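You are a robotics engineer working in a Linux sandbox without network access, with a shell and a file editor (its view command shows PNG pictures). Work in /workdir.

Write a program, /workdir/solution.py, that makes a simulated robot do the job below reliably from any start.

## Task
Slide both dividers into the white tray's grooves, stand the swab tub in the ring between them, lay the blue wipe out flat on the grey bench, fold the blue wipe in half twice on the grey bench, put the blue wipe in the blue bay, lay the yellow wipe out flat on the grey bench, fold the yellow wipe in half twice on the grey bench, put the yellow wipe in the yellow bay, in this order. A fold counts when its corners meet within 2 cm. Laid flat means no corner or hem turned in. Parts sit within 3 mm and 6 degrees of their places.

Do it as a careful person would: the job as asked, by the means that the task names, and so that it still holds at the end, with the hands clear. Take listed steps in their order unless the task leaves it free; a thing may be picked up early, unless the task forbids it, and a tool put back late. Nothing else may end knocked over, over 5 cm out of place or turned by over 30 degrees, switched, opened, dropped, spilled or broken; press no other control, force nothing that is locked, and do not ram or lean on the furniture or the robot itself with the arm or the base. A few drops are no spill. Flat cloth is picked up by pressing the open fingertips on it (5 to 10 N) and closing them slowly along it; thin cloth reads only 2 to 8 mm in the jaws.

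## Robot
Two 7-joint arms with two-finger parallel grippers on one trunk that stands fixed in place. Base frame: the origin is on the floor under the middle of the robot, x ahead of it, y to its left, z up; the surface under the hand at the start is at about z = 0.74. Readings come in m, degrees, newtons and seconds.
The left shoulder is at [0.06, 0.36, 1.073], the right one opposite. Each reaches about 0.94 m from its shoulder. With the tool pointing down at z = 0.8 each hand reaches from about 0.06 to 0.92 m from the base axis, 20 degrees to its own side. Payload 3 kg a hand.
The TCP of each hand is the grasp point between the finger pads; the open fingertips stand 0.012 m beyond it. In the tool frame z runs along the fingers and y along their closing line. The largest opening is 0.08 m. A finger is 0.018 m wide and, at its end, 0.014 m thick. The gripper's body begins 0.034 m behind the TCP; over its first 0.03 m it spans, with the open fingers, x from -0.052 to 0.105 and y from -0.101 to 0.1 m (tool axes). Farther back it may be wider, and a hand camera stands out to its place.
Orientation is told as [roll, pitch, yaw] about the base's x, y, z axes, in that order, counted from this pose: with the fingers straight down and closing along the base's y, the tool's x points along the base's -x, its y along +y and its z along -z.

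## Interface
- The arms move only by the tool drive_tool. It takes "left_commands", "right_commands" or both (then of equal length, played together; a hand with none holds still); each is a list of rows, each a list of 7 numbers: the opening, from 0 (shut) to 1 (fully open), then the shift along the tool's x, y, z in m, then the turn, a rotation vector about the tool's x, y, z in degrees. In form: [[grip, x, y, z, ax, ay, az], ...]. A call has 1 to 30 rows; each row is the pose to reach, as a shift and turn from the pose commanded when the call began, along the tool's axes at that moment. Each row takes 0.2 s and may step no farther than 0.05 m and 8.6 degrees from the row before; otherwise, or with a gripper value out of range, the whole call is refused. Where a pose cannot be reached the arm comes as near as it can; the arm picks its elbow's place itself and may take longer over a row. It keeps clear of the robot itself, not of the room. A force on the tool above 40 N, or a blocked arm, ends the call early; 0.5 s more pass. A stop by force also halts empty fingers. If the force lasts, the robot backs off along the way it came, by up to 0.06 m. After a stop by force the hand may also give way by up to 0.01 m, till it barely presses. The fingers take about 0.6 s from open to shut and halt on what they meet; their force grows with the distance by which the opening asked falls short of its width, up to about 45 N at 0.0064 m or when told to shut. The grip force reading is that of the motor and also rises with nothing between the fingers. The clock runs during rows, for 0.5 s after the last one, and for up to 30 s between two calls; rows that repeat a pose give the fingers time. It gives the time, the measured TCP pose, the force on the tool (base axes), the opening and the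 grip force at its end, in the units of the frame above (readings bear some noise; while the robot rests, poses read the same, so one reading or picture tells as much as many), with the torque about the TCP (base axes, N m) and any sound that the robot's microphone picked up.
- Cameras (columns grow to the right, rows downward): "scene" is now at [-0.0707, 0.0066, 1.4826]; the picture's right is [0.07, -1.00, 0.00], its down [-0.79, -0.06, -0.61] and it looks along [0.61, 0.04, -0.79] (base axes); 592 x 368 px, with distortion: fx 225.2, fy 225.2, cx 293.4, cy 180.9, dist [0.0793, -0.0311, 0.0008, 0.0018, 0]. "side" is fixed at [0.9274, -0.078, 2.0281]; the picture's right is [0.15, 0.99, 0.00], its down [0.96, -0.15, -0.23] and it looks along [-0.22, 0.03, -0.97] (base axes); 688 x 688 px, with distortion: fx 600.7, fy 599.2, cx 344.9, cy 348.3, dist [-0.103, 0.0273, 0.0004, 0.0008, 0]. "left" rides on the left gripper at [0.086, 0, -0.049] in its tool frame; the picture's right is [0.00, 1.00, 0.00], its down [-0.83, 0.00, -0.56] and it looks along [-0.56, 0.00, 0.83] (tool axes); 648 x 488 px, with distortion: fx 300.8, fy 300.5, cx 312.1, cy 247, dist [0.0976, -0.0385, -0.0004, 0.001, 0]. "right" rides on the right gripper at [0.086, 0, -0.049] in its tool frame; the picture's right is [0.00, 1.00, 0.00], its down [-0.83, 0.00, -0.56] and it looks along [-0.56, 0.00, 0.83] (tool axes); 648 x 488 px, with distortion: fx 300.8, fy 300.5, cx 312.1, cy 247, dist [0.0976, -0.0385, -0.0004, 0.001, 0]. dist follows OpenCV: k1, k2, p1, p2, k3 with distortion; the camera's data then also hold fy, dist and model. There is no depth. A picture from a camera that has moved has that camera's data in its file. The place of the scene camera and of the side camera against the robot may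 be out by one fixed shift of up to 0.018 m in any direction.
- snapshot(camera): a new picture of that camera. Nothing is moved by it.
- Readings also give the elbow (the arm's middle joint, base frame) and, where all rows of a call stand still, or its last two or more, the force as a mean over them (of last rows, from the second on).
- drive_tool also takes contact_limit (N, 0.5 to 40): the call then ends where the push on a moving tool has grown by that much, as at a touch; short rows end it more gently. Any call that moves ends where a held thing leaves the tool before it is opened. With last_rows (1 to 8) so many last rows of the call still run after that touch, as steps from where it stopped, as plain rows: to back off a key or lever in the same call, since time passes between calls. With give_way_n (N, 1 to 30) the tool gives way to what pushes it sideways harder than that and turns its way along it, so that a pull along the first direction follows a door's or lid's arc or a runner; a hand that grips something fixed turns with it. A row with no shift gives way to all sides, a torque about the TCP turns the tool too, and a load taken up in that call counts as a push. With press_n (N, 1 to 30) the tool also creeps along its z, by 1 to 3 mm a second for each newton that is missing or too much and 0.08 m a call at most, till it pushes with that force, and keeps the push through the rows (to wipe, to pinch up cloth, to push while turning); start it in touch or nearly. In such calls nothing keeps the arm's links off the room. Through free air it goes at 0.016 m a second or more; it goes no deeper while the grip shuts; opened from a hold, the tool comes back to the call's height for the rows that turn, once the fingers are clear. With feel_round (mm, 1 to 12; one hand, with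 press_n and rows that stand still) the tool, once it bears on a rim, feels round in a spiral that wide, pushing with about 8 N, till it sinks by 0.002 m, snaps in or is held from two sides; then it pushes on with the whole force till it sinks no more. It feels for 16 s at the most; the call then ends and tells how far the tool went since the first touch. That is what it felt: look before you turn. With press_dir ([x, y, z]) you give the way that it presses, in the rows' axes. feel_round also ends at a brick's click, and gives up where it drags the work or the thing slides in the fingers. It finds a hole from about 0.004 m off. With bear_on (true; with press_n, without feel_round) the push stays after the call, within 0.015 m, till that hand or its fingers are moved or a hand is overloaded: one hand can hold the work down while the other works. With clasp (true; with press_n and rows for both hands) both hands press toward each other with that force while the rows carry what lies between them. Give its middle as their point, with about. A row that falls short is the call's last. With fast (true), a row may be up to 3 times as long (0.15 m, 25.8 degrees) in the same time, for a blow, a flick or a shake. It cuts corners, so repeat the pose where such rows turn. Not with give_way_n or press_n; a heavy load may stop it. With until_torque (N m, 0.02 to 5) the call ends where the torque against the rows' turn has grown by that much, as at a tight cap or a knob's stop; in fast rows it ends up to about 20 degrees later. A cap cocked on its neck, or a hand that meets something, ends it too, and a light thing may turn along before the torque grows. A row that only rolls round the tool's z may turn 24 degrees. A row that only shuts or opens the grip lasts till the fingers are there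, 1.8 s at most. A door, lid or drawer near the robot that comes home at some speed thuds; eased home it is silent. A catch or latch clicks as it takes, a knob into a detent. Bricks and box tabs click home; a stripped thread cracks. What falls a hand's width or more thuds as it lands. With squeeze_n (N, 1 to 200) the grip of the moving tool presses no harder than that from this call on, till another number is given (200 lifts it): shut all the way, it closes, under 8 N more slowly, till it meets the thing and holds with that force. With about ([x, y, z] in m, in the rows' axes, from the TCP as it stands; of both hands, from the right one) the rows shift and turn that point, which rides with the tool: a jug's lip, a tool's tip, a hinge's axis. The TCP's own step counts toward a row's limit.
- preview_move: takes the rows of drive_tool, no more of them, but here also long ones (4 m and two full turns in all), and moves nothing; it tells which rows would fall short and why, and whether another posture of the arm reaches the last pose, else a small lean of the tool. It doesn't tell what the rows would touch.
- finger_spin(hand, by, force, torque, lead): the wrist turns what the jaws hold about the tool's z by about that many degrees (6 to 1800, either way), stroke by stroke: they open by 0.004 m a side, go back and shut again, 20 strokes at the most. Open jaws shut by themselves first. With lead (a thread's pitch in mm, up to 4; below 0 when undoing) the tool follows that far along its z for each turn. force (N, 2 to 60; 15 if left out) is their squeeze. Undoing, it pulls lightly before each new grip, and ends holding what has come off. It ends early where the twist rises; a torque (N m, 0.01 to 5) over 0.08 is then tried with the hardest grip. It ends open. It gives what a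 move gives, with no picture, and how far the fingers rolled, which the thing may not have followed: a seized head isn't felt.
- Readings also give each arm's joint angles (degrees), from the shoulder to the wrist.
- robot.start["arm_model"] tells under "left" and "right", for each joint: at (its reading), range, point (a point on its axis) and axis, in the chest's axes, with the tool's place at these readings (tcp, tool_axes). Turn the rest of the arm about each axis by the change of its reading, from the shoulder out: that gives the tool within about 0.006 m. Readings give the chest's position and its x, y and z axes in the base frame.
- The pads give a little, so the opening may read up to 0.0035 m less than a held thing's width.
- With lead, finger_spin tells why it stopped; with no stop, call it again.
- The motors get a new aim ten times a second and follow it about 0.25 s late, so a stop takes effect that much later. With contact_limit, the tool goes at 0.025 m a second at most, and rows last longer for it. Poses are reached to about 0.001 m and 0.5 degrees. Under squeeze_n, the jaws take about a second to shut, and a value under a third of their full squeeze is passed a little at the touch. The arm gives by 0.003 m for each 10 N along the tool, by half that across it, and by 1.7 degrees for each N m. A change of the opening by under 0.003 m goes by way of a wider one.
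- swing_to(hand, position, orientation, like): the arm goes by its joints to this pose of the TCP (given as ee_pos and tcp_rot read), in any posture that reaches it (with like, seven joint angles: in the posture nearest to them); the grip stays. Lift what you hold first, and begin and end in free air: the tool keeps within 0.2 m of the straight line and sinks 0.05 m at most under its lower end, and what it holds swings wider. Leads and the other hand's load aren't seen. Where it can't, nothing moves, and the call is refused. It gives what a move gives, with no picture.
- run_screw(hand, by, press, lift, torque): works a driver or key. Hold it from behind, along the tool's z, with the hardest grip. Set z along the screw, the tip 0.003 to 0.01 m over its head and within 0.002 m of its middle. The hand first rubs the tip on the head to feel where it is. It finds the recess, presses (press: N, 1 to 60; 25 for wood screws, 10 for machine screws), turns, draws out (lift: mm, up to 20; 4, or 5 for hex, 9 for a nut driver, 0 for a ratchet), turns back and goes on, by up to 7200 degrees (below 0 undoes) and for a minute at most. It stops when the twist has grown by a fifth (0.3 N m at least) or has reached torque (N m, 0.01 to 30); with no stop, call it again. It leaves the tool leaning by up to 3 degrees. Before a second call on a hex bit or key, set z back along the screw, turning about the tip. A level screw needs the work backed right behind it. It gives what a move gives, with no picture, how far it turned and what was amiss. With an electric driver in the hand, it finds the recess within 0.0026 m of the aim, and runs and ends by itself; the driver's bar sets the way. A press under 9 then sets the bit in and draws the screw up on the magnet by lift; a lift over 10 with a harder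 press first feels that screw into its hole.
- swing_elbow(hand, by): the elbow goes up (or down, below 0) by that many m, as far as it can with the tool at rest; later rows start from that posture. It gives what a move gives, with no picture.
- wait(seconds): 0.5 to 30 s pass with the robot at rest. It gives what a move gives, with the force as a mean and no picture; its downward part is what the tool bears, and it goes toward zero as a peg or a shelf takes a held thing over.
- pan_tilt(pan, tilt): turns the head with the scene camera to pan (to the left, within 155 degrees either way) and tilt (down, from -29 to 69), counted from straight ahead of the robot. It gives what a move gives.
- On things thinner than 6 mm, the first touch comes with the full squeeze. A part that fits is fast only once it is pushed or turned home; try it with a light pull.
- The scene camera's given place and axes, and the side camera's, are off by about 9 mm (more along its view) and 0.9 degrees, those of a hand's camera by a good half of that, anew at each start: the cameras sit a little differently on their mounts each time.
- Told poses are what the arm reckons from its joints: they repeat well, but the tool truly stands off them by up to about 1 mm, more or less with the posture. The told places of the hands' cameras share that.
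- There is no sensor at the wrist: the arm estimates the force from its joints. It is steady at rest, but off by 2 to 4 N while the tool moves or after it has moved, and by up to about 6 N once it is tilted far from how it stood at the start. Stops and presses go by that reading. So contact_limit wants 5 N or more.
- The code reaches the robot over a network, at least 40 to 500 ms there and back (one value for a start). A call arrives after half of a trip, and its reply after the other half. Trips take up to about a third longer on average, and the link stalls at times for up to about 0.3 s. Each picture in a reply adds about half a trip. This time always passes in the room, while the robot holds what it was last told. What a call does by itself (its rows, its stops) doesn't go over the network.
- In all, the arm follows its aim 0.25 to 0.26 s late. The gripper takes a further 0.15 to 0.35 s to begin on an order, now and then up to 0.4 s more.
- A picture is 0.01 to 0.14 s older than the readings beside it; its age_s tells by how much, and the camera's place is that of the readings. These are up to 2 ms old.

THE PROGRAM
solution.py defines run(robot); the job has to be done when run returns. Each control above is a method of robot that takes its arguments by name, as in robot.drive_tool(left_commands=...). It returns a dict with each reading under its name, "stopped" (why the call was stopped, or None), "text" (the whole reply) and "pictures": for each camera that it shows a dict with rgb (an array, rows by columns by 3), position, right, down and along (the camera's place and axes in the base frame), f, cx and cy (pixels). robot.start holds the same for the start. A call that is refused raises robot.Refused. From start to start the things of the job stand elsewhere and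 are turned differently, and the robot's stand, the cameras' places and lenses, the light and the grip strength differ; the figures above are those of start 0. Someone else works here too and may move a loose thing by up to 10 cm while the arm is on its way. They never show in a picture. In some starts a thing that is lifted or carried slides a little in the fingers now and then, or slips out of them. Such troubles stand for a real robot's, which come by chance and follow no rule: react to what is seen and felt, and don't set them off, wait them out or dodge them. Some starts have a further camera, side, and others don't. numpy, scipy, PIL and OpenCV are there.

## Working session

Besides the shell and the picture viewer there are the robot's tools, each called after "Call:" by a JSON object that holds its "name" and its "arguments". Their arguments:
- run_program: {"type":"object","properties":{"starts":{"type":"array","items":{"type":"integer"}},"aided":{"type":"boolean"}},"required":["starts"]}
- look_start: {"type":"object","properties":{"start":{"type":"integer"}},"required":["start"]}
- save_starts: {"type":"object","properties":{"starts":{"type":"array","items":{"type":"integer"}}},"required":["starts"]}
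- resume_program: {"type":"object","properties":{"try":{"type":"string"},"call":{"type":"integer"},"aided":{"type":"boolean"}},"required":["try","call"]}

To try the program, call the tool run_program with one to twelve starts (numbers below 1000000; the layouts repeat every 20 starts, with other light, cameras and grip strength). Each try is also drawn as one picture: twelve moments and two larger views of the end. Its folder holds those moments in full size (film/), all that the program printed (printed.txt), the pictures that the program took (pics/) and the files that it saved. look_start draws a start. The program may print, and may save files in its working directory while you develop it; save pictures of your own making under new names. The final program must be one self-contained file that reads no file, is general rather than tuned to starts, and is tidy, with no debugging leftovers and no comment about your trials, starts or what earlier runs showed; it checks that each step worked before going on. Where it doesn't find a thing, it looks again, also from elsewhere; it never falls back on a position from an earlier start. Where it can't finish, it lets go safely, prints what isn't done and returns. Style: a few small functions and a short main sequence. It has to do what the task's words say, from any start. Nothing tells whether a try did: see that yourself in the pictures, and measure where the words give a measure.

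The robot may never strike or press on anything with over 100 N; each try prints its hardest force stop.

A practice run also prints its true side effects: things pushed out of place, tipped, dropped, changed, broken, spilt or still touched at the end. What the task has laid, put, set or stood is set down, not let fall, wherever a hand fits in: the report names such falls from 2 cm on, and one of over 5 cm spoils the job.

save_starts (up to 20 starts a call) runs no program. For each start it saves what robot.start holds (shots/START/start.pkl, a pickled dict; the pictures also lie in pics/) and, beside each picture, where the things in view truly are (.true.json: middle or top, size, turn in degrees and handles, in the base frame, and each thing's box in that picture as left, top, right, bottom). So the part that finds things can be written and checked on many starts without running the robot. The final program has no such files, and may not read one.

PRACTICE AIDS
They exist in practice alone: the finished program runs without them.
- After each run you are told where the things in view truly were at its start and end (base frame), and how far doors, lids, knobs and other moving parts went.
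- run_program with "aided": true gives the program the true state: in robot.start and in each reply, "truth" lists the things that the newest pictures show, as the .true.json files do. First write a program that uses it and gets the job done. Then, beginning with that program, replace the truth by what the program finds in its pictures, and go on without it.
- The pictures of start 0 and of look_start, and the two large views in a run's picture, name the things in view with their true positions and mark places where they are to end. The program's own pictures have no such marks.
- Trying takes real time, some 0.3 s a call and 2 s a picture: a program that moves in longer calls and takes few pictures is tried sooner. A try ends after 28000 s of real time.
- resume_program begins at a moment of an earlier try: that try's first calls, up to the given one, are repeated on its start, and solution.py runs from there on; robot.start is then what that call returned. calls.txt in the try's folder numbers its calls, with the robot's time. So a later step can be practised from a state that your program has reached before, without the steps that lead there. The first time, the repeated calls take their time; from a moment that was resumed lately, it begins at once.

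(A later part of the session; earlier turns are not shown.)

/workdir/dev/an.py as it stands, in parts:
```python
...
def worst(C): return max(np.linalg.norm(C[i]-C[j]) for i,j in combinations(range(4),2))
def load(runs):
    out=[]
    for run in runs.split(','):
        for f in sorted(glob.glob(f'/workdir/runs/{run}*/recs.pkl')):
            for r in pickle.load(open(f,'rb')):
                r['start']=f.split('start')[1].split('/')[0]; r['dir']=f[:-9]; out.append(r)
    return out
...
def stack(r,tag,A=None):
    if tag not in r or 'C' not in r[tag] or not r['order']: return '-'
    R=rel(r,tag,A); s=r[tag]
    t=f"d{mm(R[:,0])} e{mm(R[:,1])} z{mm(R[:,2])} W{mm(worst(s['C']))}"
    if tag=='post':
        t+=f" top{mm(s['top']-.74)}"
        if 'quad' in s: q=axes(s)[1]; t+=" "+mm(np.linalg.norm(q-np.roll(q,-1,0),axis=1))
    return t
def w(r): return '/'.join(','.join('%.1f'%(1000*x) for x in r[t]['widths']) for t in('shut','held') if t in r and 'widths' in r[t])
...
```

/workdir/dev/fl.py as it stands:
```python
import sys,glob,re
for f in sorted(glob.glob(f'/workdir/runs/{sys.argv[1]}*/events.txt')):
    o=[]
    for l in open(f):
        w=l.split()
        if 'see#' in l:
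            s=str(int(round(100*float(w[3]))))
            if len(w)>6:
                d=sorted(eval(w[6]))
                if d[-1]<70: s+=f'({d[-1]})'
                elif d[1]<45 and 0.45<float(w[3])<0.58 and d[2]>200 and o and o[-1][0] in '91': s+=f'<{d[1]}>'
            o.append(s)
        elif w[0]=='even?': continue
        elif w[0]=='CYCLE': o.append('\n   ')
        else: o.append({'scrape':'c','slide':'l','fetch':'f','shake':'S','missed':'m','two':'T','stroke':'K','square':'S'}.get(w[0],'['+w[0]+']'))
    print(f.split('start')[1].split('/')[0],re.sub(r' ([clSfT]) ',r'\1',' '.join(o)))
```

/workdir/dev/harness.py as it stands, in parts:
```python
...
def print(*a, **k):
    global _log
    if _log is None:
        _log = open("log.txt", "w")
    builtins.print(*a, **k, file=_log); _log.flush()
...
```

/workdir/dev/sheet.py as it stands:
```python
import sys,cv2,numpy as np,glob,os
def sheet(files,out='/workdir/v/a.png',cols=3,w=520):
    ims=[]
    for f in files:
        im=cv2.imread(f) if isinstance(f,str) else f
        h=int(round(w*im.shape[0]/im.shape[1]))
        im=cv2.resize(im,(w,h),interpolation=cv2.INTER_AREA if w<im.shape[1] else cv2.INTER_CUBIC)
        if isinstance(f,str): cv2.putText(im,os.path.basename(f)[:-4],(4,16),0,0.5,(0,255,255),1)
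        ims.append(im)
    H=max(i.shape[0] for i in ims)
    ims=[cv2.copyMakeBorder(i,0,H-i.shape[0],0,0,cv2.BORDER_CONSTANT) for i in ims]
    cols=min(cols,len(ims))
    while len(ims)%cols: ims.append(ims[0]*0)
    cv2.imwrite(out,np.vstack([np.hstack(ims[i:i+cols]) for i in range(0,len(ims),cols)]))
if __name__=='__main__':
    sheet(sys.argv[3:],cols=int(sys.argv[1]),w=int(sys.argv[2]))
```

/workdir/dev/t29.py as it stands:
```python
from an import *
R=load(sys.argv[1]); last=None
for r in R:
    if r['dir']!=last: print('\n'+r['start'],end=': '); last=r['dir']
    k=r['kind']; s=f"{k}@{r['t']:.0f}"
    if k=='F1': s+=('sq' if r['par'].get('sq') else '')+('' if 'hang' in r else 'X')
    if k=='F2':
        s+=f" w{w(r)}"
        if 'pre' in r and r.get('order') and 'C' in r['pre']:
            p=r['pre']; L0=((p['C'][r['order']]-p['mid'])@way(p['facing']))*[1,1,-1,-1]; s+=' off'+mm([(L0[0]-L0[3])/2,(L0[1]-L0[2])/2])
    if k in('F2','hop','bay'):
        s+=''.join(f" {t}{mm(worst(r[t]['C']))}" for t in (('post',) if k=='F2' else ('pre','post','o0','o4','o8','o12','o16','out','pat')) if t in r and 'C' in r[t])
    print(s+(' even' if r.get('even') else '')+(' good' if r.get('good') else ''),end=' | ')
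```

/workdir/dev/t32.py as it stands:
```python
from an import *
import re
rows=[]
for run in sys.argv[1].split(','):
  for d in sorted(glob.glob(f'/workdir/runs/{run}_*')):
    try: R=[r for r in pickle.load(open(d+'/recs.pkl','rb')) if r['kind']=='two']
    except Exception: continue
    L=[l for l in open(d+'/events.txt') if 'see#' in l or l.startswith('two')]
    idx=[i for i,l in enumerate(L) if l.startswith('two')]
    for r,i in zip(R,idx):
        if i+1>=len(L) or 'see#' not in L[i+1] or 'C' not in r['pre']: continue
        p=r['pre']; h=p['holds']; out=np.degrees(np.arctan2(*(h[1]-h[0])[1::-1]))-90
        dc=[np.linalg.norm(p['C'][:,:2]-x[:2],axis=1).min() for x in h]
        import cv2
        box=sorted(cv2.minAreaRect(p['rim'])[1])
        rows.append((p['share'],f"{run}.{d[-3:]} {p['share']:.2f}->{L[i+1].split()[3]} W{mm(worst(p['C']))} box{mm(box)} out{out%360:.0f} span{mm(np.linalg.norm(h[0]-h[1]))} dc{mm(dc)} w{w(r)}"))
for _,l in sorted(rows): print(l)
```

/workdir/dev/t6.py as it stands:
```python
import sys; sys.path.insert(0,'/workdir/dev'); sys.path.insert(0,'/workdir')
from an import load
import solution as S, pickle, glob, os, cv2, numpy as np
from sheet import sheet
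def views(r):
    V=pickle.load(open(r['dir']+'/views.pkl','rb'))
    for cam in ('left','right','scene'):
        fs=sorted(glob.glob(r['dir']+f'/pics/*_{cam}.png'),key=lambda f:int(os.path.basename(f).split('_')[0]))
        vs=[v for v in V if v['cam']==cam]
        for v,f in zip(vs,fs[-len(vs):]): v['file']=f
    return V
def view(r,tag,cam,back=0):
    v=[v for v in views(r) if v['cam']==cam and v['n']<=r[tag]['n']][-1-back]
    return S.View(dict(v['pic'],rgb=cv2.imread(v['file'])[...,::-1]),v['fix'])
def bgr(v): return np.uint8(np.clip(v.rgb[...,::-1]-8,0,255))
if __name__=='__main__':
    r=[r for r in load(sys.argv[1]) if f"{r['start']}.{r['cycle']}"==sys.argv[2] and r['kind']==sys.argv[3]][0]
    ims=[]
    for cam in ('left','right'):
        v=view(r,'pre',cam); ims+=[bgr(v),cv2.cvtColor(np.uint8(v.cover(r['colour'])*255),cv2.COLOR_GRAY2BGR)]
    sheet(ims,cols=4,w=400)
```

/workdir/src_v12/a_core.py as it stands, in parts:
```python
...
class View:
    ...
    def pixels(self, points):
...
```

Call:
{"name": "run_program", "arguments": {"starts": [200,201,202,203,204,205,206,207,208,209,210,211], "aided": true}}

```text
start 200: the program ran to its end; ended at 550 s after 275 calls; force stops 0; side effects: none; picture: runs/074_start200/film.png
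truly, at the start (base frame, m): red divider middle [0.792, -0.351, 0.774], turned -83.0 degrees; red divider middle [0.836, -0.346, 0.774], turned -83.0 degrees; swab tub middle [0.794, -0.056, 0.785], turned -125.0 degrees; blue wipe middle [0.674, 0.419, 0.758], its own corners [[0.61, 0.477, 0.741], [0.614, 0.39, 0.741], [0.664, 0.314, 0.741], [0.759, 0.481, 0.745]], 32% lying open; grey bench top [0.62, 0.052, 0.74], turned -90.0 degrees; blue bay top [0.64, -0.187, 0.744], turned 180.0 degrees; yellow wipe middle [0.702, 0.123, 0.755], its own corners [[0.743, 0.063, 0.741], [0.78, 0.173, 0.764], [0.65, 0.233, 0.741], [0.632, 0.016, 0.745]], 43% lying open; yellow bay top [0.64, -0.409, 0.744], turned 180.0 degrees; white tray middle [0.64, -0.298, 0.762], turned 180.0 degrees; black slotted rest middle [0.814, -0.349, 0.75], turned -83.0 degrees
truly, at the end (base frame, m): red divider middle [0.792, -0.351, 0.774], turned -83.0 degrees; red divider middle [0.836, -0.346, 0.774], turned -83.0 degrees; swab tub middle [0.794, -0.056, 0.785], turned -125.0 degrees; blue wipe middle [0.674, 0.419, 0.758], its own corners [[0.61, 0.477, 0.741], [0.614, 0.39, 0.741], [0.664, 0.314, 0.741], [0.759, 0.481, 0.745]], 32% lying open; grey bench top [0.62, 0.052, 0.74], turned -90.0 degrees; blue bay top [0.64, -0.187, 0.744], turned 180.0 degrees; yellow wipe middle [0.398, -0.001, 0.749], its own corners [[0.324, -0.131, 0.756], [0.269, 0.068, 0.749], [0.481, 0.089, 0.753], [0.519, -0.022, 0.745]], 70% lying open; yellow bay top [0.64, -0.409, 0.744], turned 180.0 degrees; white tray middle [0.64, -0.298, 0.762], turned 180.0 degrees; black slotted rest middle [0.814, -0.349, 0.75], turned -83.0 degrees
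<run_path>.Failed: out of time
real 1824 elbows [0.405, -0.368]

start 201: the program ran to its end; ended at 550 s after 302 calls; force stops 1, the hardest at 40 N; side effects: none; picture: runs/074_start201/film.png
truly, at the start (base frame, m): red divider middle [0.843, -0.231, 0.774], turned -113.0 degrees; red divider middle [0.883, -0.248, 0.774], turned -113.0 degrees; swab tub middle [0.779, -0.055, 0.785], turned -73.0 degrees; blue wipe middle [0.677, 0.401, 0.758], its own corners [[0.597, 0.415, 0.741], [0.633, 0.354, 0.741], [0.696, 0.306, 0.741], [0.733, 0.494, 0.746]], 33% lying open; grey bench top [0.62, 0.052, 0.74], turned -90.0 degrees; blue bay top [0.64, -0.187, 0.744], turned 180.0 degrees; yellow wipe middle [0.753, 0.086, 0.755], its own corners [[0.783, 0.037, 0.743], [0.818, 0.166, 0.741], [0.717, 0.175, 0.741], [0.715, -0.03, 0.746]], 39% lying open; yellow bay top [0.64, -0.409, 0.744], turned 180.0 degrees; white tray middle [0.64, -0.298, 0.762], turned 180.0 degrees
truly, at the end (base frame, m): red divider middle [0.843, -0.231, 0.774], turned -113.0 degrees; red divider middle [0.883, -0.248, 0.774], turned -113.0 degrees; swab tub middle [0.779, -0.055, 0.785], turned -73.0 degrees; blue wipe middle [0.376, -0.021, 0.749], its own corners [[0.314, 0.068, 0.741], [0.295, 0.065, 0.753], [0.413, -0.025, 0.742], [0.502, -0.02, 0.748]], 39% lying open; grey bench top [0.62, 0.052, 0.74], turned -90.0 degrees; blue bay top [0.64, -0.187, 0.744], turned 180.0 degrees; yellow wipe middle [0.753, 0.086, 0.755], its own corners [[0.783, 0.037, 0.743], [0.818, 0.166, 0.741], [0.717, 0.175, 0.741], [0.715, -0.03, 0.746]], 39% lying open; yellow bay top [0.64, -0.409, 0.744], turned 180.0 degrees; white tray middle [0.64, -0.298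, 0.762], turned 180.0 degrees; black slotted rest middle [0.863, -0.239, 0.75], turned -113.0 degrees
<run_path>.Failed: out of time
real 1829 elbows [0.4109, -0.38]

start 202: the program ran to its end; ended at 528 s after 247 calls; force stops 0; side effects: none; picture: runs/074_start202/film.png
truly, at the start (base frame, m): red divider middle [0.787, -0.265, 0.774], turned -75.0 degrees; red divider middle [0.83, -0.254, 0.774], turned -75.0 degrees; swab tub middle [0.857, -0.039, 0.785], turned -138.0 degrees; blue wipe middle [0.616, 0.391, 0.757], its own corners [[0.575, 0.424, 0.741], [0.547, 0.365, 0.759], [0.615, 0.264, 0.741], [0.724, 0.431, 0.746]], 37% lying open; grey bench top [0.62, 0.052, 0.74], turned -90.0 degrees; blue bay top [0.64, -0.187, 0.744], turned 180.0 degrees; yellow wipe middle [0.771, 0.077, 0.754], its own corners [[0.806, 0.043, 0.742], [0.837, 0.151, 0.751], [0.709, 0.172, 0.741], [0.714, -0.045, 0.744]], 46% lying open; yellow bay top [0.64, -0.409, 0.744], turned 180.0 degrees; white tray middle [0.64, -0.298, 0.762], turned 180.0 degrees; black slotted rest middle [0.809, -0.259, 0.75], turned -75.0 degrees
truly, at the end (base frame, m): red divider middle [0.787, -0.265, 0.774], turned -75.0 degrees; red divider middle [0.83, -0.254, 0.774], turned -75.0 degrees; swab tub middle [0.857, -0.039, 0.785], turned -138.0 degrees; blue wipe middle [0.364, 0.007, 0.75], its own corners [[0.449, -0.037, 0.744], [0.344, 0.065, 0.753], [0.34, 0.077, 0.749], [0.343, 0.075, 0.748]], 25% lying open; grey bench top [0.62, 0.052, 0.74], turned -90.0 degrees; blue bay top [0.64, -0.187, 0.744], turned 180.0 degrees; yellow wipe middle [0.771, 0.077, 0.754], its own corners [[0.806, 0.043, 0.742], [0.837, 0.151, 0.751], [0.709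, 0.172, 0.741], [0.714, -0.045, 0.744]], 46% lying open; yellow bay top [0.64, -0.409, 0.744], turned 180.0 degrees; white tray middle [0.64, -0.298, 0.762], turned 180.0 degrees; black slotted rest middle [0.809, -0.259, 0.75], turned -75.0 degrees
<run_path>.Failed: out of time
real 1815 elbows [0.4058, -0.374]

start 203: the program ran to its end; ended at 522 s after 271 calls; force stops 0; side effects: wipe blue is still touched; picture: runs/074_start203/film.png
truly, at the start (base frame, m): red divider middle [0.795, -0.312, 0.774], turned -96.0 degrees; red divider middle [0.838, -0.316, 0.774], turned -96.0 degrees; swab tub middle [0.788, -0.166, 0.785], turned 70.0 degrees; blue wipe middle [0.693, 0.393, 0.76], its own corners [[0.632, 0.452, 0.741], [0.615, 0.366, 0.741], [0.679, 0.309, 0.741], [0.775, 0.453, 0.745]], 32% lying open; grey bench top [0.62, 0.052, 0.74], turned -90.0 degrees; blue bay top [0.64, -0.187, 0.744], turned 180.0 degrees; yellow wipe middle [0.723, 0.1, 0.756], its own corners [[0.755, 0.063, 0.741], [0.803, 0.145, 0.779], [0.685, 0.211, 0.741], [0.63, 0.009, 0.743]], 42% lying open; yellow bay top [0.64, -0.409, 0.744], turned 180.0 degrees; white tray middle [0.64, -0.298, 0.762], turned 180.0 degrees
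truly, at the end (base frame, m): red divider middle [0.795, -0.312, 0.774], turned -96.0 degrees; red divider middle [0.838, -0.316, 0.774], turned -96.0 degrees; swab tub middle [0.788, -0.166, 0.785], turned 70.0 degrees; blue wipe middle [0.602, -0.149, 0.963], its own corners [[0.651, -0.151, 1.01], [0.65, -0.149, 1.008], [0.658, -0.148, 1.0], [0.648, -0.15, 0.992]], 13% lying open; grey bench top [0.62, 0.052, 0.74], turned -90.0 degrees; blue bay top [0.64, -0.187, 0.744], turned 180.0 degrees; yellow wipe middle [0.723, 0.1, 0.756], its own corners [[0.755, 0.063, 0.741], [0.803, 0.145, 0.779], [0.685, 0.211, 0.741], [0.63, 0.009, 0.743]], 42% lying open; yellow bay top [0.64, -0.409, 0.744], turned 180.0 degrees; white tray middle [0.64, -0.298, 0.762], turned 180.0 degrees; black slotted rest middle [0.816, -0.314, 0.75], turned -96.0 degrees
<run_path>.Failed: out of time
real 1912 elbows [0.416, -0.3649]

start 204: the program ran to its end; ended at 565 s after 287 calls; force stops 0; side effects: none; picture: runs/074_start204/film.png
truly, at the start (base frame, m): red divider middle [0.839, -0.273, 0.774], turned -86.0 degrees; red divider middle [0.883, -0.27, 0.774], turned -86.0 degrees; swab tub middle [0.773, -0.015, 0.785], turned -66.0 degrees; blue wipe middle [0.641, 0.398, 0.76], its own corners [[0.567, 0.417, 0.742], [0.586, 0.33, 0.741], [0.659, 0.294, 0.741], [0.713, 0.483, 0.745]], 36% lying open; grey bench top [0.62, 0.052, 0.74], turned -90.0 degrees; blue bay top [0.64, -0.187, 0.744], turned 180.0 degrees; yellow wipe middle [0.701, 0.117, 0.753], its own corners [[0.721, 0.088, 0.747], [0.755, 0.193, 0.742], [0.653, 0.213, 0.741], [0.648, -0.001, 0.743]], 42% lying open; yellow bay top [0.64, -0.409, 0.744], turned 180.0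 degrees; white tray middle [0.64, -0.298, 0.762], turned 180.0 degrees
truly, at the end (base frame, m): red divider middle [0.839, -0.273, 0.774], turned -86.0 degrees; red divider middle [0.883, -0.27, 0.774], turned -86.0 degrees; swab tub middle [0.773, -0.015, 0.785], turned -66.0 degrees; blue wipe middle [0.641, 0.398, 0.76], its own corners [[0.567, 0.417, 0.742], [0.586, 0.33, 0.741], [0.659, 0.294, 0.741], [0.713, 0.483, 0.745]], 36% lying open; grey bench top [0.62, 0.052, 0.74], turned -90.0 degrees; blue bay top [0.64, -0.187, 0.744], turned 180.0 degrees; yellow wipe middle [0.391, -0.014, 0.748], its own corners [[0.528, 0.001, 0.747], [0.345, 0.065, 0.75], [0.349, 0.059, 0.752], [0.449, -0.057, 0.757]], 49% lying open; yellow bay top [0.64, -0.409, 0.744], turned 180.0 degrees; white tray middle [0.64, -0.298, 0.762], turned 180.0 degrees; black slotted rest middle [0.861, -0.272, 0.75], turned -86.0 degrees
<run_path>.Failed: out of time
real 1867 elbows [0.4101, -0.3731]

start 205: the program ran to its end; ended at 550 s after 288 calls; force stops 0; side effects: none; picture: runs/074_start205/film.png
truly, at the start (base frame, m): red divider middle [0.778, -0.306, 0.774], turned -83.0 degrees; red divider middle [0.821, -0.3, 0.774], turned -83.0 degrees; swab tub middle [0.869, -0.039, 0.785], turned -48.0 degrees; blue wipe middle [0.634, 0.424, 0.758], its own corners [[0.59, 0.472, 0.741], [0.557, 0.397, 0.741], [0.609, 0.329, 0.741], [0.739, 0.453, 0.745]], 35% lying open; grey bench top [0.62, 0.052, 0.74], turned -90.0 degrees; blue bay top [0.64, -0.187, 0.744], turned 180.0 degrees; yellow wipe middle [0.716, 0.099, 0.755], its own corners [[0.749, 0.073, 0.745], [0.762, 0.186, 0.769], [0.677, 0.194, 0.741], [0.667, -0.021,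 0.743]], 40% lying open; yellow bay top [0.64, -0.409, 0.744], turned 180.0 degrees; white tray middle [0.64, -0.298, 0.762], turned 180.0 degrees; black slotted rest middle [0.799, -0.303, 0.75], turned -83.0 degrees
truly, at the end (base frame, m): red divider middle [0.778, -0.306, 0.774], turned -83.0 degrees; red divider middle [0.821, -0.3, 0.774], turned -83.0 degrees; swab tub middle [0.869, -0.039, 0.785], turned -48.0 degrees; blue wipe middle [0.447, -0.006, 0.746], its own corners [[0.387, 0.048, 0.741], [0.384, 0.05, 0.742], [0.385, 0.049, 0.75], [0.393, 0.052, 0.749]], 25% lying open; grey bench top [0.62, 0.052, 0.74], turned -90.0 degrees; blue bay top [0.64, -0.187, 0.744], turned 180.0 degrees; yellow wipe middle [0.716, 0.099, 0.755], its own corners [[0.749, 0.073, 0.745], [0.762, 0.186, 0.769], [0.677, 0.194, 0.741], [0.667, -0.021, 0.743]], 40% lying open; yellow bay top [0.64, -0.409, 0.744], turned 180.0 degrees; white tray middle [0.64, -0.298, 0.762], turned 180.0 degrees; black slotted rest middle [0.799, -0.303, 0.75], turned -83.0 degrees
<run_path>.Failed: out of time
real 1887 elbows [0.4069, -0.3731]

start 206: the program ran to its end; ended at 569 s after 287 calls; force stops 0; side effects: none; picture: runs/074_start206/film.png
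truly, at the start (base frame, m): red divider middle [0.793, -0.316, 0.774], turned -111.0 degrees; red divider middle [0.834, -0.333, 0.774], turned -111.0 degrees; swab tub middle [0.868, -0.104, 0.785], turned -23.0 degrees; blue wipe middle [0.686, 0.41, 0.756], its own corners [[0.636, 0.464, 0.741], [0.609, 0.399, 0.741], [0.679, 0.289, 0.742], [0.781, 0.454, 0.745]], 35% lying open; grey bench top [0.62, 0.052, 0.74], turned -90.0 degrees; blue bay top [0.64, -0.187, 0.744], turned 180.0 degrees; yellow wipe middle [0.79, 0.093, 0.756], its own corners [[0.83, 0.067, 0.741], [0.836, 0.187, 0.741], [0.764, 0.175, 0.745], [0.741, -0.019, 0.745]], 37% lying open; yellow bay top [0.64, -0.409, 0.744], turned 180.0 degrees; white tray middle [0.64, -0.298, 0.762], turned 180.0 degrees; black slotted rest middle [0.813, -0.325, 0.75], turned -111.0 degrees
truly, at the end (base frame, m): red divider middle [0.793, -0.316, 0.774], turned -111.0 degrees; red divider middle [0.834, -0.333, 0.774], turned -111.0 degrees; swab tub middle [0.868, -0.104, 0.785], turned -23.0 degrees; blue wipe middle [0.686, 0.41, 0.756], its own corners [[0.636, 0.464, 0.741], [0.609, 0.399, 0.741], [0.679, 0.289, 0.742], [0.781, 0.454, 0.745]], 35% lying open; grey bench top [0.62, 0.052, 0.74], turned -90.0 degrees; blue bay top [0.64, -0.187, 0.744], turned 180.0 degrees; yellow wipe middle [0.457, -0.003, 0.748], its own corners [[0.395, 0.05, 0.741], [0.384, 0.035, 0.743], [0.385, 0.031, 0.745], [0.393, 0.038, 0.753]], 25% lying open; yellow bay top [0.64, -0.409, 0.744], turned 180.0 degrees; white tray middle [0.64, -0.298, 0.762], turned 180.0 degrees; black slotted rest middle [0.813, -0.325, 0.75], turned -111.0 degrees
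<run_path>.Failed: out of time
real 1902 elbows [0.406, -0.3651]

start 207: the program ran to its end; ended at 555 s after 288 calls; force stops 0; side effects: none; picture: runs/074_start207/film.png
truly, at the start (base frame, m): red divider middle [0.805, -0.308, 0.774], turned -111.0 degrees; red divider middle [0.846, -0.323, 0.774], turned -111.0 degrees; swab tub middle [0.833, -0.005, 0.785], turned -55.0 degrees; blue wipe middle [0.664, 0.406, 0.757], its own corners [[0.613, 0.418, 0.741], [0.618, 0.337, 0.745], [0.72, 0.308, 0.744], [0.718, 0.498, 0.746]], 37% lying open; grey bench top [0.62, 0.052, 0.74], turned -90.0 degrees; blue bay top [0.64, -0.187, 0.744], turned 180.0 degrees; yellow wipe middle [0.735, 0.11, 0.755], its own corners [[0.754, 0.07, 0.741], [0.819, 0.147, 0.769], [0.664, 0.217, 0.741], [0.672, 0.008, 0.744]], 40% lying open; yellow bay top [0.64, -0.409, 0.744], turned 180.0 degrees; white tray middle [0.64, -0.298, 0.762], turned 180.0 degrees; black slotted rest middle [0.826, -0.316, 0.75], turned -111.0 degrees
truly, at the end (base frame, m): red divider middle [0.805, -0.308, 0.774], turned -111.0 degrees; red divider middle [0.846, -0.323, 0.774], turned -111.0 degrees; swab tub middle [0.833, -0.005, 0.785], turned -55.0 degrees; blue wipe middle [0.342, 0.053, 0.75], its own corners [[0.388, 0.107, 0.745], [0.364, 0.07, 0.748], [0.413, -0.012, 0.756], [0.391, -0.031, 0.748]], 27% lying open; grey bench top [0.62, 0.052, 0.74], turned -90.0 degrees; blue bay top [0.64, -0.187, 0.744], turned 180.0 degrees; yellow wipe middle [0.735, 0.11, 0.755], its own corners [[0.754, 0.07, 0.741], [0.819, 0.147, 0.769], [0.664, 0.217, 0.741], [0.672, 0.008, 0.744]], 40% lying open; yellow bay top [0.64, -0.409, 0.744], turned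 180.0 degrees; white tray middle [0.64, -0.298, 0.762], turned 180.0 degrees; black slotted rest middle [0.826, -0.316, 0.75], turned -111.0 degrees
<run_path>.Failed: out of time
real 1856 elbows [0.409, -0.3721]

start 208: the program ran to its end; ended at 540 s after 254 calls; force stops 0; side effects: none; picture: runs/074_start208/film.png
truly, at the start (base frame, m): red divider middle [0.791, -0.253, 0.774], turned -87.0 degrees; red divider middle [0.835, -0.251, 0.774], turned -87.0 degrees; swab tub middle [0.765, 0.014, 0.785], turned -134.0 degrees; blue wipe middle [0.636, 0.381, 0.758], its own corners [[0.57, 0.433, 0.741], [0.545, 0.347, 0.741], [0.638, 0.279, 0.741], [0.719, 0.454, 0.745]], 35% lying open; grey bench top [0.62, 0.052, 0.74], turned -90.0 degrees; blue bay top [0.64, -0.187, 0.744], turned 180.0 degrees; yellow wipe middle [0.729, 0.118, 0.755], its own corners [[0.767, 0.065, 0.741], [0.823, 0.164, 0.753], [0.689, 0.229, 0.741], [0.659, 0.021, 0.742]], 41% lying open; yellow bay top [0.64, -0.409, 0.744], turned 180.0 degrees; white tray middle [0.64, -0.298, 0.762], turned 180.0 degrees; black slotted rest middle [0.813, -0.252, 0.75], turned -87.0 degrees
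truly, at the end (base frame, m): red divider middle [0.791, -0.253, 0.774], turned -87.0 degrees; red divider middle [0.835, -0.251, 0.774], turned -87.0 degrees; swab tub middle [0.765, 0.014, 0.785], turned -134.0 degrees; blue wipe middle [0.364, 0.015, 0.752], its own corners [[0.373, -0.026, 0.772], [0.443, 0.002, 0.75], [0.406, 0.035, 0.741], [0.373, 0.059, 0.756]], 22% lying open; grey bench top [0.62, 0.052, 0.74], turned -90.0 degrees; blue bay top [0.64, -0.187, 0.744], turned 180.0 degrees; yellow wipe middle [0.729, 0.118, 0.755], its own corners [[0.767, 0.065, 0.741], [0.823, 0.164, 0.753], [0.689, 0.229, 0.741], [0.659, 0.021, 0.742]], 41% lying open; yellow bay top [0.64, -0.409, 0.744], turned 180.0 degrees; white tray middle [0.64, -0.298, 0.762], turned 180.0 degrees; black slotted rest middle [0.813, -0.252, 0.75], turned -87.0 degrees
<run_path>.Failed: out of time
real 1806 elbows [0.4139, -0.3911]

start 209: the program ran to its end; ended at 513 s after 269 calls; force stops 1, the hardest at 40 N; side effects: wipe blue is still touched; picture: runs/074_start209/film.png
truly, at the start (base frame, m): red divider middle [0.812, -0.229, 0.774], turned -108.0 degrees; red divider middle [0.854, -0.242, 0.774], turned -108.0 degrees; swab tub middle [0.752, -0.049, 0.785], turned 128.0 degrees; blue wipe middle [0.724, 0.392, 0.759], its own corners [[0.656, 0.408, 0.741], [0.681, 0.324, 0.741], [0.761, 0.298, 0.741], [0.77, 0.486, 0.745]], 33% lying open; grey bench top [0.62, 0.052, 0.74], turned -90.0 degrees; blue bay top [0.64, -0.187, 0.744], turned 180.0 degrees; yellow wipe middle [0.74, 0.113, 0.754], its own corners [[0.76, 0.07, 0.744], [0.802, 0.183, 0.76], [0.705, 0.212, 0.741], [0.695, 0.004, 0.747]], 38% lying open; yellow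 bay top [0.64, -0.409, 0.744], turned 180.0 degrees; white tray middle [0.64, -0.298, 0.762], turned 180.0 degrees; black slotted rest middle [0.833, -0.235, 0.75], turned -108.0 degrees
truly, at the end (base frame, m): red divider middle [0.812, -0.229, 0.774], turned -108.0 degrees; red divider middle [0.854, -0.242, 0.774], turned -108.0 degrees; swab tub middle [0.752, -0.049, 0.785], turned 128.0 degrees; blue wipe middle [0.641, -0.187, 0.756], its own corners [[0.687, -0.134, 0.799], [0.678, -0.152, 0.765], [0.684, -0.147, 0.771], [0.689, -0.141, 0.788]], 22% lying open; grey bench top [0.62, 0.052, 0.74], turned -90.0 degrees; blue bay top [0.64, -0.187, 0.744], turned 180.0 degrees; yellow wipe middle [0.74, 0.113, 0.754], its own corners [[0.76, 0.07, 0.744], [0.802, 0.183, 0.76], [0.705, 0.212, 0.741], [0.695, 0.004, 0.747]], 38% lying open; yellow bay top [0.64, -0.409, 0.744], turned 180.0 degrees; white tray middle [0.64, -0.298, 0.762], turned 180.0 degrees; black slotted rest middle [0.833, -0.235, 0.75], turned -108.0 degrees
<run_path>.Failed: out of time
real 1900 elbows [0.4, -0.3722]

start 210: the program ran to its end; ended at 507 s after 285 calls; force stops 1, the hardest at 44 N; side effects: none; picture: runs/074_start210/film.png
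truly, at the start (base frame, m): red divider middle [0.776, -0.251, 0.774], turned -88.0 degrees; red divider middle [0.82, -0.25, 0.774], turned -88.0 degrees; swab tub middle [0.774, -0.023, 0.785], turned 123.0 degrees; blue wipe middle [0.681, 0.397, 0.758], its own corners [[0.608, 0.453, 0.741], [0.593, 0.372, 0.741], [0.675, 0.287, 0.741], [0.768, 0.452, 0.746]], 33% lying open; grey bench top [0.62, 0.052, 0.74], turned -90.0 degrees; blue bay top [0.64, -0.187, 0.744], turned 180.0 degrees; yellow wipe middle [0.824, 0.113, 0.756], its own corners [[0.857, 0.059, 0.743], [0.905, 0.147, 0.777], [0.749, 0.212, 0.741], [0.776, 0.01, 0.745]], 39% lying open; yellow bay top [0.64, -0.409, 0.744], turned 180.0 degrees; white tray middle [0.64, -0.298, 0.762], turned 180.0 degrees; black slotted rest middle [0.798, -0.25, 0.75], turned -88.0 degrees
truly, at the end (base frame, m): red divider middle [0.776, -0.251, 0.774], turned -88.0 degrees; red divider middle [0.82, -0.25, 0.774], turned -88.0 degrees; swab tub middle [0.729, -0.04, 0.761], turned 95.0 degrees; blue wipe middle [0.681, 0.397, 0.758], its own corners [[0.608, 0.453, 0.741], [0.593, 0.372, 0.741], [0.675, 0.287, 0.741], [0.768, 0.452, 0.746]], 33% lying open; grey bench top [0.62, 0.052, 0.74], turned -90.0 degrees; blue bay top [0.64, -0.187, 0.744], turned 180.0 degrees; yellow wipe middle [0.393, 0.015, 0.743], its own corners [[0.504, -0.116, 0.745], [0.267, -0.094, 0.741], [0.28, 0.139, 0.751], [0.517, 0.127, 0.741]], 96% lying open; yellow bay top [0.64, -0.409, 0.744], turned 180.0 degrees; white tray middle [0.64, -0.298, 0.762], turned 180.0 degrees; black slotted rest middle [0.798, -0.25, 0.75], turned -88.0 degrees
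<run_path>.Failed: out of time
real 1763 elbows [0.4063, -0.368]

start 211: the program ran to its end; ended at 558 s after 277 calls; force stops 0; side effects: wipe blue is still touched; picture: runs/074_start211/film.png
truly, at the start (base frame, m): red divider middle [0.777, -0.239, 0.774], turned -99.0 degrees; red divider middle [0.82, -0.246, 0.774], turned -99.0 degrees; swab tub middle [0.68, -0.018, 0.785], turned -155.0 degrees; blue wipe middle [0.658, 0.434, 0.758], its own corners [[0.607, 0.449, 0.741], [0.624, 0.37, 0.752], [0.66, 0.337, 0.741], [0.749, 0.492, 0.748]], 31% lying open; grey bench top [0.62, 0.052, 0.74], turned -90.0 degrees; blue bay top [0.64, -0.187, 0.744], turned 180.0 degrees; yellow wipe middle [0.818, 0.145, 0.757], its own corners [[0.858, 0.11, 0.741], [0.862, 0.23, 0.762], [0.766, 0.224, 0.743], [0.803, 0.032, 0.747]], 34% lying open; yellow bay top [0.64, -0.409, 0.744], turned 180.0 degrees; white tray middle [0.64, -0.298, 0.762], turned 180.0 degrees; black slotted rest middle [0.799, -0.243, 0.75], turned -99.0 degrees
truly, at the end (base frame, m): red divider middle [0.777, -0.239, 0.774], turned -99.0 degrees; red divider middle [0.82, -0.246, 0.774], turned -99.0 degrees; swab tub middle [0.68, -0.018, 0.785], turned -155.0 degrees; blue wipe middle [0.638, -0.187, 0.749], its own corners [[0.684, -0.108, 0.754], [0.705, -0.137, 0.745], [0.706, -0.152, 0.753], [0.703, -0.144, 0.747]], 29% lying open; grey bench top [0.62, 0.052, 0.74], turned -90.0 degrees; blue bay top [0.64, -0.187, 0.744], turned 180.0 degrees; yellow wipe middle [0.818, 0.145, 0.757], its own corners [[0.858, 0.11, 0.741], [0.862, 0.23, 0.762], [0.766, 0.224, 0.743], [0.803, 0.032, 0.747]], 34% lying open; yellow bay top [0.64, -0.409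, 0.744], turned 180.0 degrees; white tray middle [0.64, -0.298, 0.762], turned 180.0 degrees; black slotted rest middle [0.799, -0.243, 0.75], turned -99.0 degrees
<run_path>.Failed: out of time
real 1902 elbows [0.413, -0.3651]
```

```bash
cd /workdir/dev; python3 t29.py 074; python3 t32.py 074; grep -h -E "^(well|even )" ../runs/074*/events.txt | tr '\n' ' '; grep -h "!!" ../runs/074*/log.txt | grep -i -v "slid\|left the" | cut -c1-330 | head -20
```

```text
200: F1@76 | F2@124 w4.7,3.7 off[1,-2] post9 | two@183 | two@237 | two@293 | two@351 | two@411 | two@488 | 
201: F1@92 | F2@142 w4.3,4.3 off[0,-2] post7 | bay@183 pre7 post13 | back@233 | two@304 | F1@397 | F2@446 w4.3,3.6 off[0,2] post18 | two@497 | 
202: two@71 | two@116 | F1@222 | F2@282 w10.1,4.7 off[-1,3] post17 | bay@334 pre17 post13 | back@389 | two@467 | 
203: F1@98 | F2@152 w4.0,3.6 off[-1,1] post30 | two@205 | two@254 | two@285 | F1@386 | F2@437 w4.2,3.2 off[-1,-3] post60 | bay@492 pre60 | 
204: F1@78 | F2@128 w4.2,3.5 off[-1,-3] post15 | two@182 | F1@264 | F2@327 w4.8,3.5 off[0,0] post8 | bay@373 pre8 post10 | back@424 | two@504 | 
205: F1@95 | F2@141 w6.5,4.4 off[0,2] post7 | two@201 | F1@315 | F2@368 w4.9,5.3 off[-1,2] post7 | bay@417 pre7 post12 | back@465 | 
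206: F1@94 | F2@141 w3.7,4.4 off[0,-2] post18 | two@194 | F1@322 | F2@383 w4.1,4.3 off[1,3] post24 | bay@425 pre24 post18 | back@477 | 
207: F1@122 | F2@180 w4.7,4.0 off[-1,-2] post11 | two@235 | two@306 | F1@396 | two@447 | two@489 | 
208: F1@115 | F2@172 w4.0,4.4 off[-1,3] post30 | bay@227 pre30 post25 | back@279 | two@358 | two@423 | two@474 | 
209: two@64 | F1@170 | F2@217 w5.6,3.6 off[0,2] post14 | two@269 | F1@375 | F2@437 w4.4,4.9 off[1,0] post25 | bay@483 pre25 | 
210: F1@109 | F2@154 w4.4,3.9 off[0,-1] post8 | two@204 | two@253 | two@302 | two@365 | F1@452X | 
211: F1@114 | F2@167 w4.6,8.8 off[-1,3] post14 | two@222 | two@310 | F1@389 | F2@450 w7.5,4.8 off[0,-2] post63 | bay@496 pre63 post50 | back@550 | 074.200 0.21->0.37 W174 box[89,212] out16 span164 dc[23,33] w2.5,2.5
074.210 0.24->0.60 W194 box[97,189] out14 span119 dc[33,23] w4.8,2.4
074.201 0.26->0.53 W18 box[124,129] out83 span95 dc[104,25] w2.2,2.2
074.200 0.26->0.30 W9 box[126,127] out88 span96 dc[110,24] w9.5,2.2
074.205 0.26->0.56 W7 box[126,128] out88 span98 dc[110,24] w2.4,2.0
074.210 0.26->0.29 W8 box[127,127] out87 span97 dc[111,27] w7.0,2.0
074.207 0.26->0.42 W11 box[127,128] out89 span99 dc[110,25] w2.8,2.2
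074.204 0.26->0.65 W15 box[127,132] out85 span97 dc[105,18] w2.2,2.2
074.206 0.27->0.49 W18 box[128,131] out87 span99 dc[106,22] w2.2,2.2
074.200 0.27->0.21 W216 box[127,217] out40 span120 dc[15,52] w4.5,8.3
074.209 0.27->0.50 W14 box[126,130] out89 span97 dc[106,24] w2.0,1.9
074.211 0.27->0.43 W14 box[130,135] out85 span99 dc[106,15] w4.1,2.4
074.203 0.27->0.43 W238 box[118,219] out176 span162 dc[22,26] w2.8,2.2
074.208 0.28->0.43 W24 box[134,136] out75 span100 dc[96,13] w2.5,2.2
074.203 0.28->0.32 W30 box[132,138] out91 span102 dc[100,21] w2.6,3.2
074.210 0.29->0.24 W193 box[140,152] out82 span102 dc[100,20] w4.3,2.0
074.200 0.30->0.36 W199 box[134,156] out90 span94 dc[85,20] w4.3,2.0
074.203 0.32->0.27 W232 box[160,190] out14 span138 dc[12,75] w3.0,2.2
074.209 0.34->0.57 W202 box[158,190] out206 span100 dc[34,57] w2.4,3.2
074.200 0.36->0.27 W217 box[181,187] out316 span101 dc[34,95] w8.8,2.2
074.207 0.45->0.57 W202 box[156,227] out170 span104 dc[34,26] w2.2,2.5
074.208 0.47->0.45 W274 box[154,262] out11 span114 dc[33,20] w1.8,2.3
074.207 0.50->0.42 W258 box[125,256] out181 span190 dc[32,39] w2.2,4.0
074.202 0.57->0.60 W226 box[215,227] out191 span170 dc[40,29] w3.9,2.3
074.202 0.57->0.57 W237 box[222,229] out216 span179 dc[29,33] w4.2,2.3
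074.211 0.63->0.76 W322 box[224,244] out94 span195 dc[34,32] w2.4,2.4
074.210 0.64->0.63 W300 box[199,240] out189 span153 dc[31,32] w0.0,2.0
well True even True well True even True well False even True well True even True well False even False well False even False well False [110] t191.8  r:[0.3486,0.0521,0.7523][0.0,0.0,136.5] F[0.3,0.1,0.7] w0.0619 ey-0.17 j[55,30,0,133,0,16,-81]  !! stopped in row 4 (right hand): the force on the tool passed its limit at 40 N (the readings are from after the stop); the commanded pose is now the me
[260] t489.1  r:[0.3548,0.0716,0.7524][-0.3,-0.1,123.4] F[-1.3,-0.8,1.6] w0.0801 ey-0.21 j[32,34,19,128,-30,21,-45]  !! stopped in row 5 (right hand): the force on the tool passed its limit at 40 N (the readings are from after the stop); the commanded pose is now the me
[24] t33.6  l:[0.7839,0.0277,0.7931][-2.8,-2.9,-33.5] F[-1.5,-0.2,2.4] w0.015 ey0.24 j[17,69,12,50,-10,58,-6]  !! stopped in row 3 (left hand): the force on the tool passed its limit at 44 N (the readings are from after the stop); the commanded pose is now the mea
```

```bash
cd /workdir/dev; python3 fl.py 074 | cut -c1-700; python3 - <<'E'
from an import *
for r in load('074'):
    if r['kind'] in('back','bay'): print(r['start'],r['kind'],r['colour'],w(r),r.get('depth'),*[f"\n     {t} "+stack(r,t) for t in('pre','slid','post') if t in r and (t=='post' or r['kind']=='back' and t=='slid')])
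E
```

```text
200 
    43f95c98S99 50<6>l51 26(9) 
    26(9)T30T36T27T21T37c48c48 T
201 
    33f57c87c98S99 51<5>l50 27(7) [well] 26(18) [even] 
    26(18)T53c88c99S100 51<5>l51 26(18) 
    27(18) T
202 
    37f56c57T57T60c78c98S100 51<9>l51 27(17) [well] 26(11) [even] 
    26(11) T
203 
    32f65c96c99S101 51<3>l51 28(30) 
    28(30)T32T27T43c82c98S99 51<15>l51 29(60)
204 
    41f78c88c99 50<6>l51 27(15) 
    26(15)T65c79c98 50<3>l50 26(8) [well] 25(22) [even] 
    25(22) T
205 
    35f40c75c98S99 51<5>l51 26(7) 
    26(7)T56c86c94c98S99 50<4>l50 26(7) [well] 26(12) [even] 
   
206 
    38f78c95c99S99 50<5>l51 27(18) 
    27(18)T49c77c87c98S99 50<5>l50 25(24) [well] 26(22) [even] 
   
207 
    36f38c47c79c98S100 51<6>l51 27(11) 
    26(11)T42c45T57c95c98S100 50<21> 50 
    50T42 T
208 
    35f62c86c98c99S100 51<5>l51 30(30) [well] 28(24) [even] 
    28(24)T43c47T45 T
209 
    33f34c34T57c82c99S101 51<9>l51 27(14) 
    27(14)T50c82c99S100 51<10>l51 28(25)
210 
    43f42f80c91c100S101 51<5>l51 26(8) 
    26(8)T29T24T60c64 mT63c97c97S98 m 95 c
211 
    31f46c69c99S100 51<5>l51 27(14) 
    27(14)T43c61c63T76c98S100 51<9>l51 30(63) [well]
201 bay blue 5.8 0.026 
     post d[-3,-1,-1] e[0,-6,-4] z[13,9,7] W13 top18 [124,128,123,124]
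201 back blue 5.4 0.026 
     slid d[-2,-5,-4] e[-1,4,3] z[13,9,8] W13 
     post d[-6,-1,-3] e[0,-6,-3] z[17,10,10] W18 top18 [124,121,124,124]
202 bay blue 6.8 0.026 
     post d[-6,3,1] e[-6,-11,-3] z[9,1,2] W13 top18 [140,129,119,129]
202 back blue 7.3 0.026 
     slid d[-8,-7,-2] e[0,10,3] z[9,1,2] W13 
     post d[-5,2,2] e[-5,-11,-8] z[7,1,0] W11 top14 [125,121,123,129]
203 bay blue 5.6 None
204 bay yellow 5.1 0.026 
     post d[-6,-4,-1] e[2,-5,-1] z[8,6,4] W10 top18 [118,145,134,127]
204 back yellow 5.4 0.026 
     slid d[-6,1,0] e[3,6,1] z[8,6,4] W10 
     post d[-13,-9,-1] e[1,1,-2] z[18,8,6] W22 top23 [121,121,123,119]
205 bay blue 4.9 0.026 
     post d[-1,4,1] e[9,2,2] z[7,8,1] W12 top22 [122,124,124,120]
205 back blue 6.8 0.026 
     slid d[7,5,2] e[-7,0,-1] z[7,9,1] W12 
     post d[-1,2,4] e[7,-1,-1] z[8,9,1] W12 top18 [123,121,125,123]
206 bay yellow 5.3 0.026 
     post d[4,5,8] e[16,2,4] z[9,6,4] W18 top26 [129,114,127,143]
206 back yellow 7.3 0.026 
     slid d[-8,2,3] e[-11,-3,-7] z[10,6,4] W17 
     post d[-7,-6,-3] e[-10,-21,-18] z[12,4,2] W22 top23 [125,121,125,124]
208 bay blue 4.4 0.026 
     post d[13,23,-2] e[9,-4,-1] z[2,3,2] W25 top17 [133,130,124,134]
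208 back blue 7.4 0.026 
     slid d[15,13,-2] e[3,19,-1] z[2,3,3] W25 
     post d[13,21,-3] e[6,-6,-4] z[4,3,2] W24 top13 [133,129,124,132]
209 bay blue 4.4 None
211 bay blue 4.4 0.026 
     post d[-9,-7,5] e[12,3,-35] z[8,1,9] W50 top24 [125,131,124,154]
211 back blue  None
```

```bash
cd /workdir/dev; cat > t43.py <<'E'
from an import *
import collections
T=collections.defaultdict(list)
for d in sorted(glob.glob('/workdir/runs/0[5-7]*')):
    run=int(d.split('/')[-1][:3])
    if run<59: continue
    try: R=pickle.load(open(d+'/recs.pkl','rb'))
    except Exception: continue
    for col in('blue','yellow'):
        prev=None; cur=None; n=0
        for r in R:
            if r['colour']!=col or 'pre' not in r or 'C' not in r['pre'] or 'post' not in r or 'C' not in r['post']: continue
            if r['kind']=='F1' and r['pairs']:
                C=r['pre']['C']; face=np.cross(C[1]-C[0],C[2]-C[1])[2]>0; ax=set(r['pairs'][0]) in({0,1},{2,3})
                prev,cur=cur,dict(face=face,ax=ax,f2=False,W=max(np.linalg.norm(r['post']['C'][i]-r['post']['C'][j]) for i,j in r['pairs'])); n+=1
            if r['kind']=='F2' and cur:
                cur['f2']=True
                key=('first',cur['face']) if prev is None else ('redo','F2' if prev['f2'] else 'F1', 'sameface' if prev['face']==cur['face'] else 'flipped','sameaxis' if prev['ax']==cur['ax'] else 'otheraxis')
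                T[key].append((int(worst(r['post']['C'])*1000),run,d[-3:],stack(r,'post'),w(r),int(cur['W']*1000)))
for k in sorted(T,key=str):
    print(k,sorted(x[0] for x in T[k]))
    if k[0]=='redo':
        for x in sorted(T[k]):
            if x[0]>22: print('      ',*x[1:])
E
python3 t43.py; python3 - <<'E'
from an import *
import collections
T=collections.defaultdict(list)
for f in sorted(glob.glob('/workdir/runs/0*/recs.pkl')):
    try: R=pickle.load(open(f,'rb'))
    except Exception: continue
    for r in R:
        if r['kind'][:2] in('F2','F1') and 'shut' in r and 'widths' in r['shut'] and r['par'].get('op',1)<0.046:
            T[(r['kind'][:2],r['par']['op'],r['par'].get('force',r['par'].get('f')))]+=list(r['shut']['widths'])
for k in sorted(T,key=str):
    a=np.array(T[k])*1000; print(k,len(a),'miss %.2f single %.2f multi %.2f'%((a<1).mean(),((a>=1)&(a<3)).mean(),(a>=3).mean()))
E
```

```text
('first', np.False_) [18, 29]
('first', np.True_) [6, 6, 6, 6, 6, 7, 7, 7, 7, 7, 7, 7, 7, 7, 7, 7, 8, 8, 8, 8, 8, 8, 9, 9, 9, 9, 9, 9, 10, 10, 10, 10, 10, 10, 11, 11, 11, 11, 11, 11, 12, 12, 12, 12, 12, 12, 12, 12, 12, 12, 12, 12, 12, 13, 13, 13, 13, 13, 13, 14, 14, 16, 17, 17, 17, 17, 17, 17, 17, 17, 18, 18, 18, 19, 19, 19, 19, 20, 20, 20, 20, 20, 20, 20, 20, 21, 21, 21, 21, 21, 21, 21, 22, 22, 22, 23, 23, 23, 24, 24, 25, 26, 29, 29, 29, 30, 30, 30, 30, 30, 32, 32, 32, 33, 35, 36, 38, 38, 39, 40, 43, 47, 53]
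('redo', 'F1', 'flipped', 'sameaxis') [14]
('redo', 'F1', 'sameface', 'sameaxis') [28]
       73 153 d[10,21,1] e[-12,-19,-2] z[5,0,4] W28 top14 [135,123,123,136] 4.1,4.6 5
('redo', 'F2', 'flipped', 'otheraxis') [7, 8, 13, 18, 20]
('redo', 'F2', 'flipped', 'sameaxis') [18, 21, 22, 23, 25, 28]
       74 206 d[4,19,12] e[-8,-14,-9] z[3,4,1] W24 top31 [132,117,123,115] 4.1,4.3 5
       74 209 d[-2,-1,3] e[25,22,3] z[4,2,1] W25 top15 [150,133,120,121] 4.4,4.9 10
       61 163 d[2,21,-7] e[-15,-15,-13] z[4,-2,-1] W28 top17 [128,124,120,134] 3.8,3.5 14
('redo', 'F2', 'sameface', 'otheraxis') [34, 35, 39, 41, 59, 63]
       61 166 d[1,20,7] e[-9,-28,-3] z[4,6,3] W35 top31 [128,116,122,142] 3.4,4.7 9
       61 160 d[-3,3,22] e[8,1,-17] z[6,3,0] W36 top29 [127,119,128,149] 3.5,3.5 18
       61 170 d[-9,24,3] e[-13,-31,-1] z[4,0,6] W39 top23 [131,117,121,150] 3.1,3.1 5
       61 167 d[0,27,2] e[-10,-31,-3] z[16,4,1] W41 top19 [127,121,119,147] 4.2,3.8 15
       74 203 d[-10,-9,29] e[14,12,-29] z[17,0,2] W60 top27 [151,116,124,156] 4.2,3.2 15
       74 211 d[-11,-3,39] e[2,1,-34] z[9,1,-5] W63 top16 [138,128,122,169] 7.5,4.8 9
('redo', 'F2', 'sameface', 'sameaxis') [33]
       61 161 d[1,4,24] e[6,0,-18] z[8,2,5] W33 top19 [134,122,122,147] 3.9,3.9 11
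('F1', 0.028, None) 30 miss 0.00 single 1.00 multi 0.00
('F1', 0.03, None) 362 miss 0.00 single 0.99 multi 0.01
('F1', 0.034, None) 24 miss 0.08 single 0.88 multi 0.04
('F1', 0.035, None) 4 miss 0.00 single 1.00 multi 0.00
('F1', 0.04, None) 14 miss 0.00 single 1.00 multi 0.00
('F2', 0.037, None) 10 miss 0.10 single 0.60 multi 0.30
('F2', 0.043, None) 22 miss 0.00 single 0.68 multi 0.32
```

```bash
cd /workdir/dev; cat > t44.py <<'E'
from an import *
import collections
T=collections.defaultdict(list); OUT=[]
for d in sorted(glob.glob('/workdir/runs/0[4-7]*')):
    run=int(d.split('/')[-1][:3])
    if run<int(sys.argv[1]): continue
    try: R=pickle.load(open(d+'/recs.pkl','rb'))
    except Exception: continue
    for col in('blue','yellow'):
        hist=[]; cur=None
        for r in R:
            if r['colour']!=col or 'pre' not in r or 'C' not in r['pre'] or 'post' not in r or 'C' not in r['post']: continue
            if r['kind']=='F1' and r.get('pairs'):
                C=r['pre']['C']; face=np.cross(C[1]-C[0],C[2]-C[1])[2]>0
                cur=dict(face=face,top={p[0] for p in r['pairs']},f2=False,r=r,W=max(np.linalg.norm(r['post']['C'][i]-r['post']['C'][j]) for i,j in r['pairs'])); hist.append(cur)
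            if r['kind'][:2]=='F2' and cur and not cur['f2']:
                cur['f2']=True
                if len(hist)<2: continue
                key=tuple((('A' if p['face']==cur['face'] else 'B')+str(90*(2-len(p['top']&cur['top'])))+('' if p['f2'] else 'h')) for p in hist[:-1])
                T[key].append(f"{worst(r['post']['C'])*1000:.0f}({run};{cur['W']*1000:.0f})"); cur['r']['dir']=d; OUT.append((key,worst(r['post']['C']),cur['r']))
if __name__=='__main__':
  for k in sorted(T,key=lambda k:(len(k),k)): print(k,*T[k])
E
python3 t44.py 47
```

```text
('A0h',) 16(50;10) 21(53;3) 16(54;6) 24(54;6) 28(73;5)
('A180',) 45(47;63) 26(47;23) 32(49;20) 33(61;11)
('A90',) 21(47;20) 15(50;7) 36(61;18) 35(61;9) 41(61;15) 39(61;5) 60(74;15) 63(74;9)
('A90h',) 28(49;7)
('B0',) 28(61;14) 22(61;6) 18(74;5) 24(74;5) 25(74;10)
('B0h',) 14(72;5)
('B180',) 26(47;15) 21(61;11)
('B90',) 20(47;12) 20(47;14) 24(49;6) 21(61;6) 14(61;5) 18(61;6) 8(74;3) 7(74;4)
('A90', 'A90') 23(47;17)
('A90', 'B90h') 8(49;7)
('B90', 'A90h') 44(47;12)
('A0h', 'A0h', 'A0h') 23(50;3)
('B90', 'B90', 'B180') 27(47;18)
('B90h', 'B0', 'A180h') 25(49;16)
```

```bash
cd /workdir/dev; cat > t45.py <<'E'
import sys; sys.argv=['x','59']
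from t44 import OUT
from t6 import *
ims=[]
for key,W,r in sorted(OUT,key=lambda o:o[0]):
    vw=view(r,'far','left'); q=r['far']['quad']; c=q.mean(0)
    g=(np.indices((260,260))-130)*0.001
    P=np.dstack([c[0]-g[0],c[1]-g[1],np.full((260,260),0.743)])
    im=cv2.remap(np.float32(vw.rgb.sum(2)),np.float32(vw.pixels(P)),None,cv2.INTER_CUBIC)
    im=cv2.GaussianBlur(im,(0,0),1.2); m=np.median(im[30:-30,30:-30])
    im=cv2.cvtColor(np.uint8(np.clip(128+(im/m-1)*900,0,255)),cv2.COLOR_GRAY2BGR)
    cv2.putText(im,f"{key[0]} W{W*1000:.0f} top{(r['far']['top']-.74)*1000:.0f}",(4,14),0,0.5,(0,0,255),1); ims.append(im)
sheet(ims,cols=7,w=260)
E
python3 t45.py
```

```text
(no output)
```

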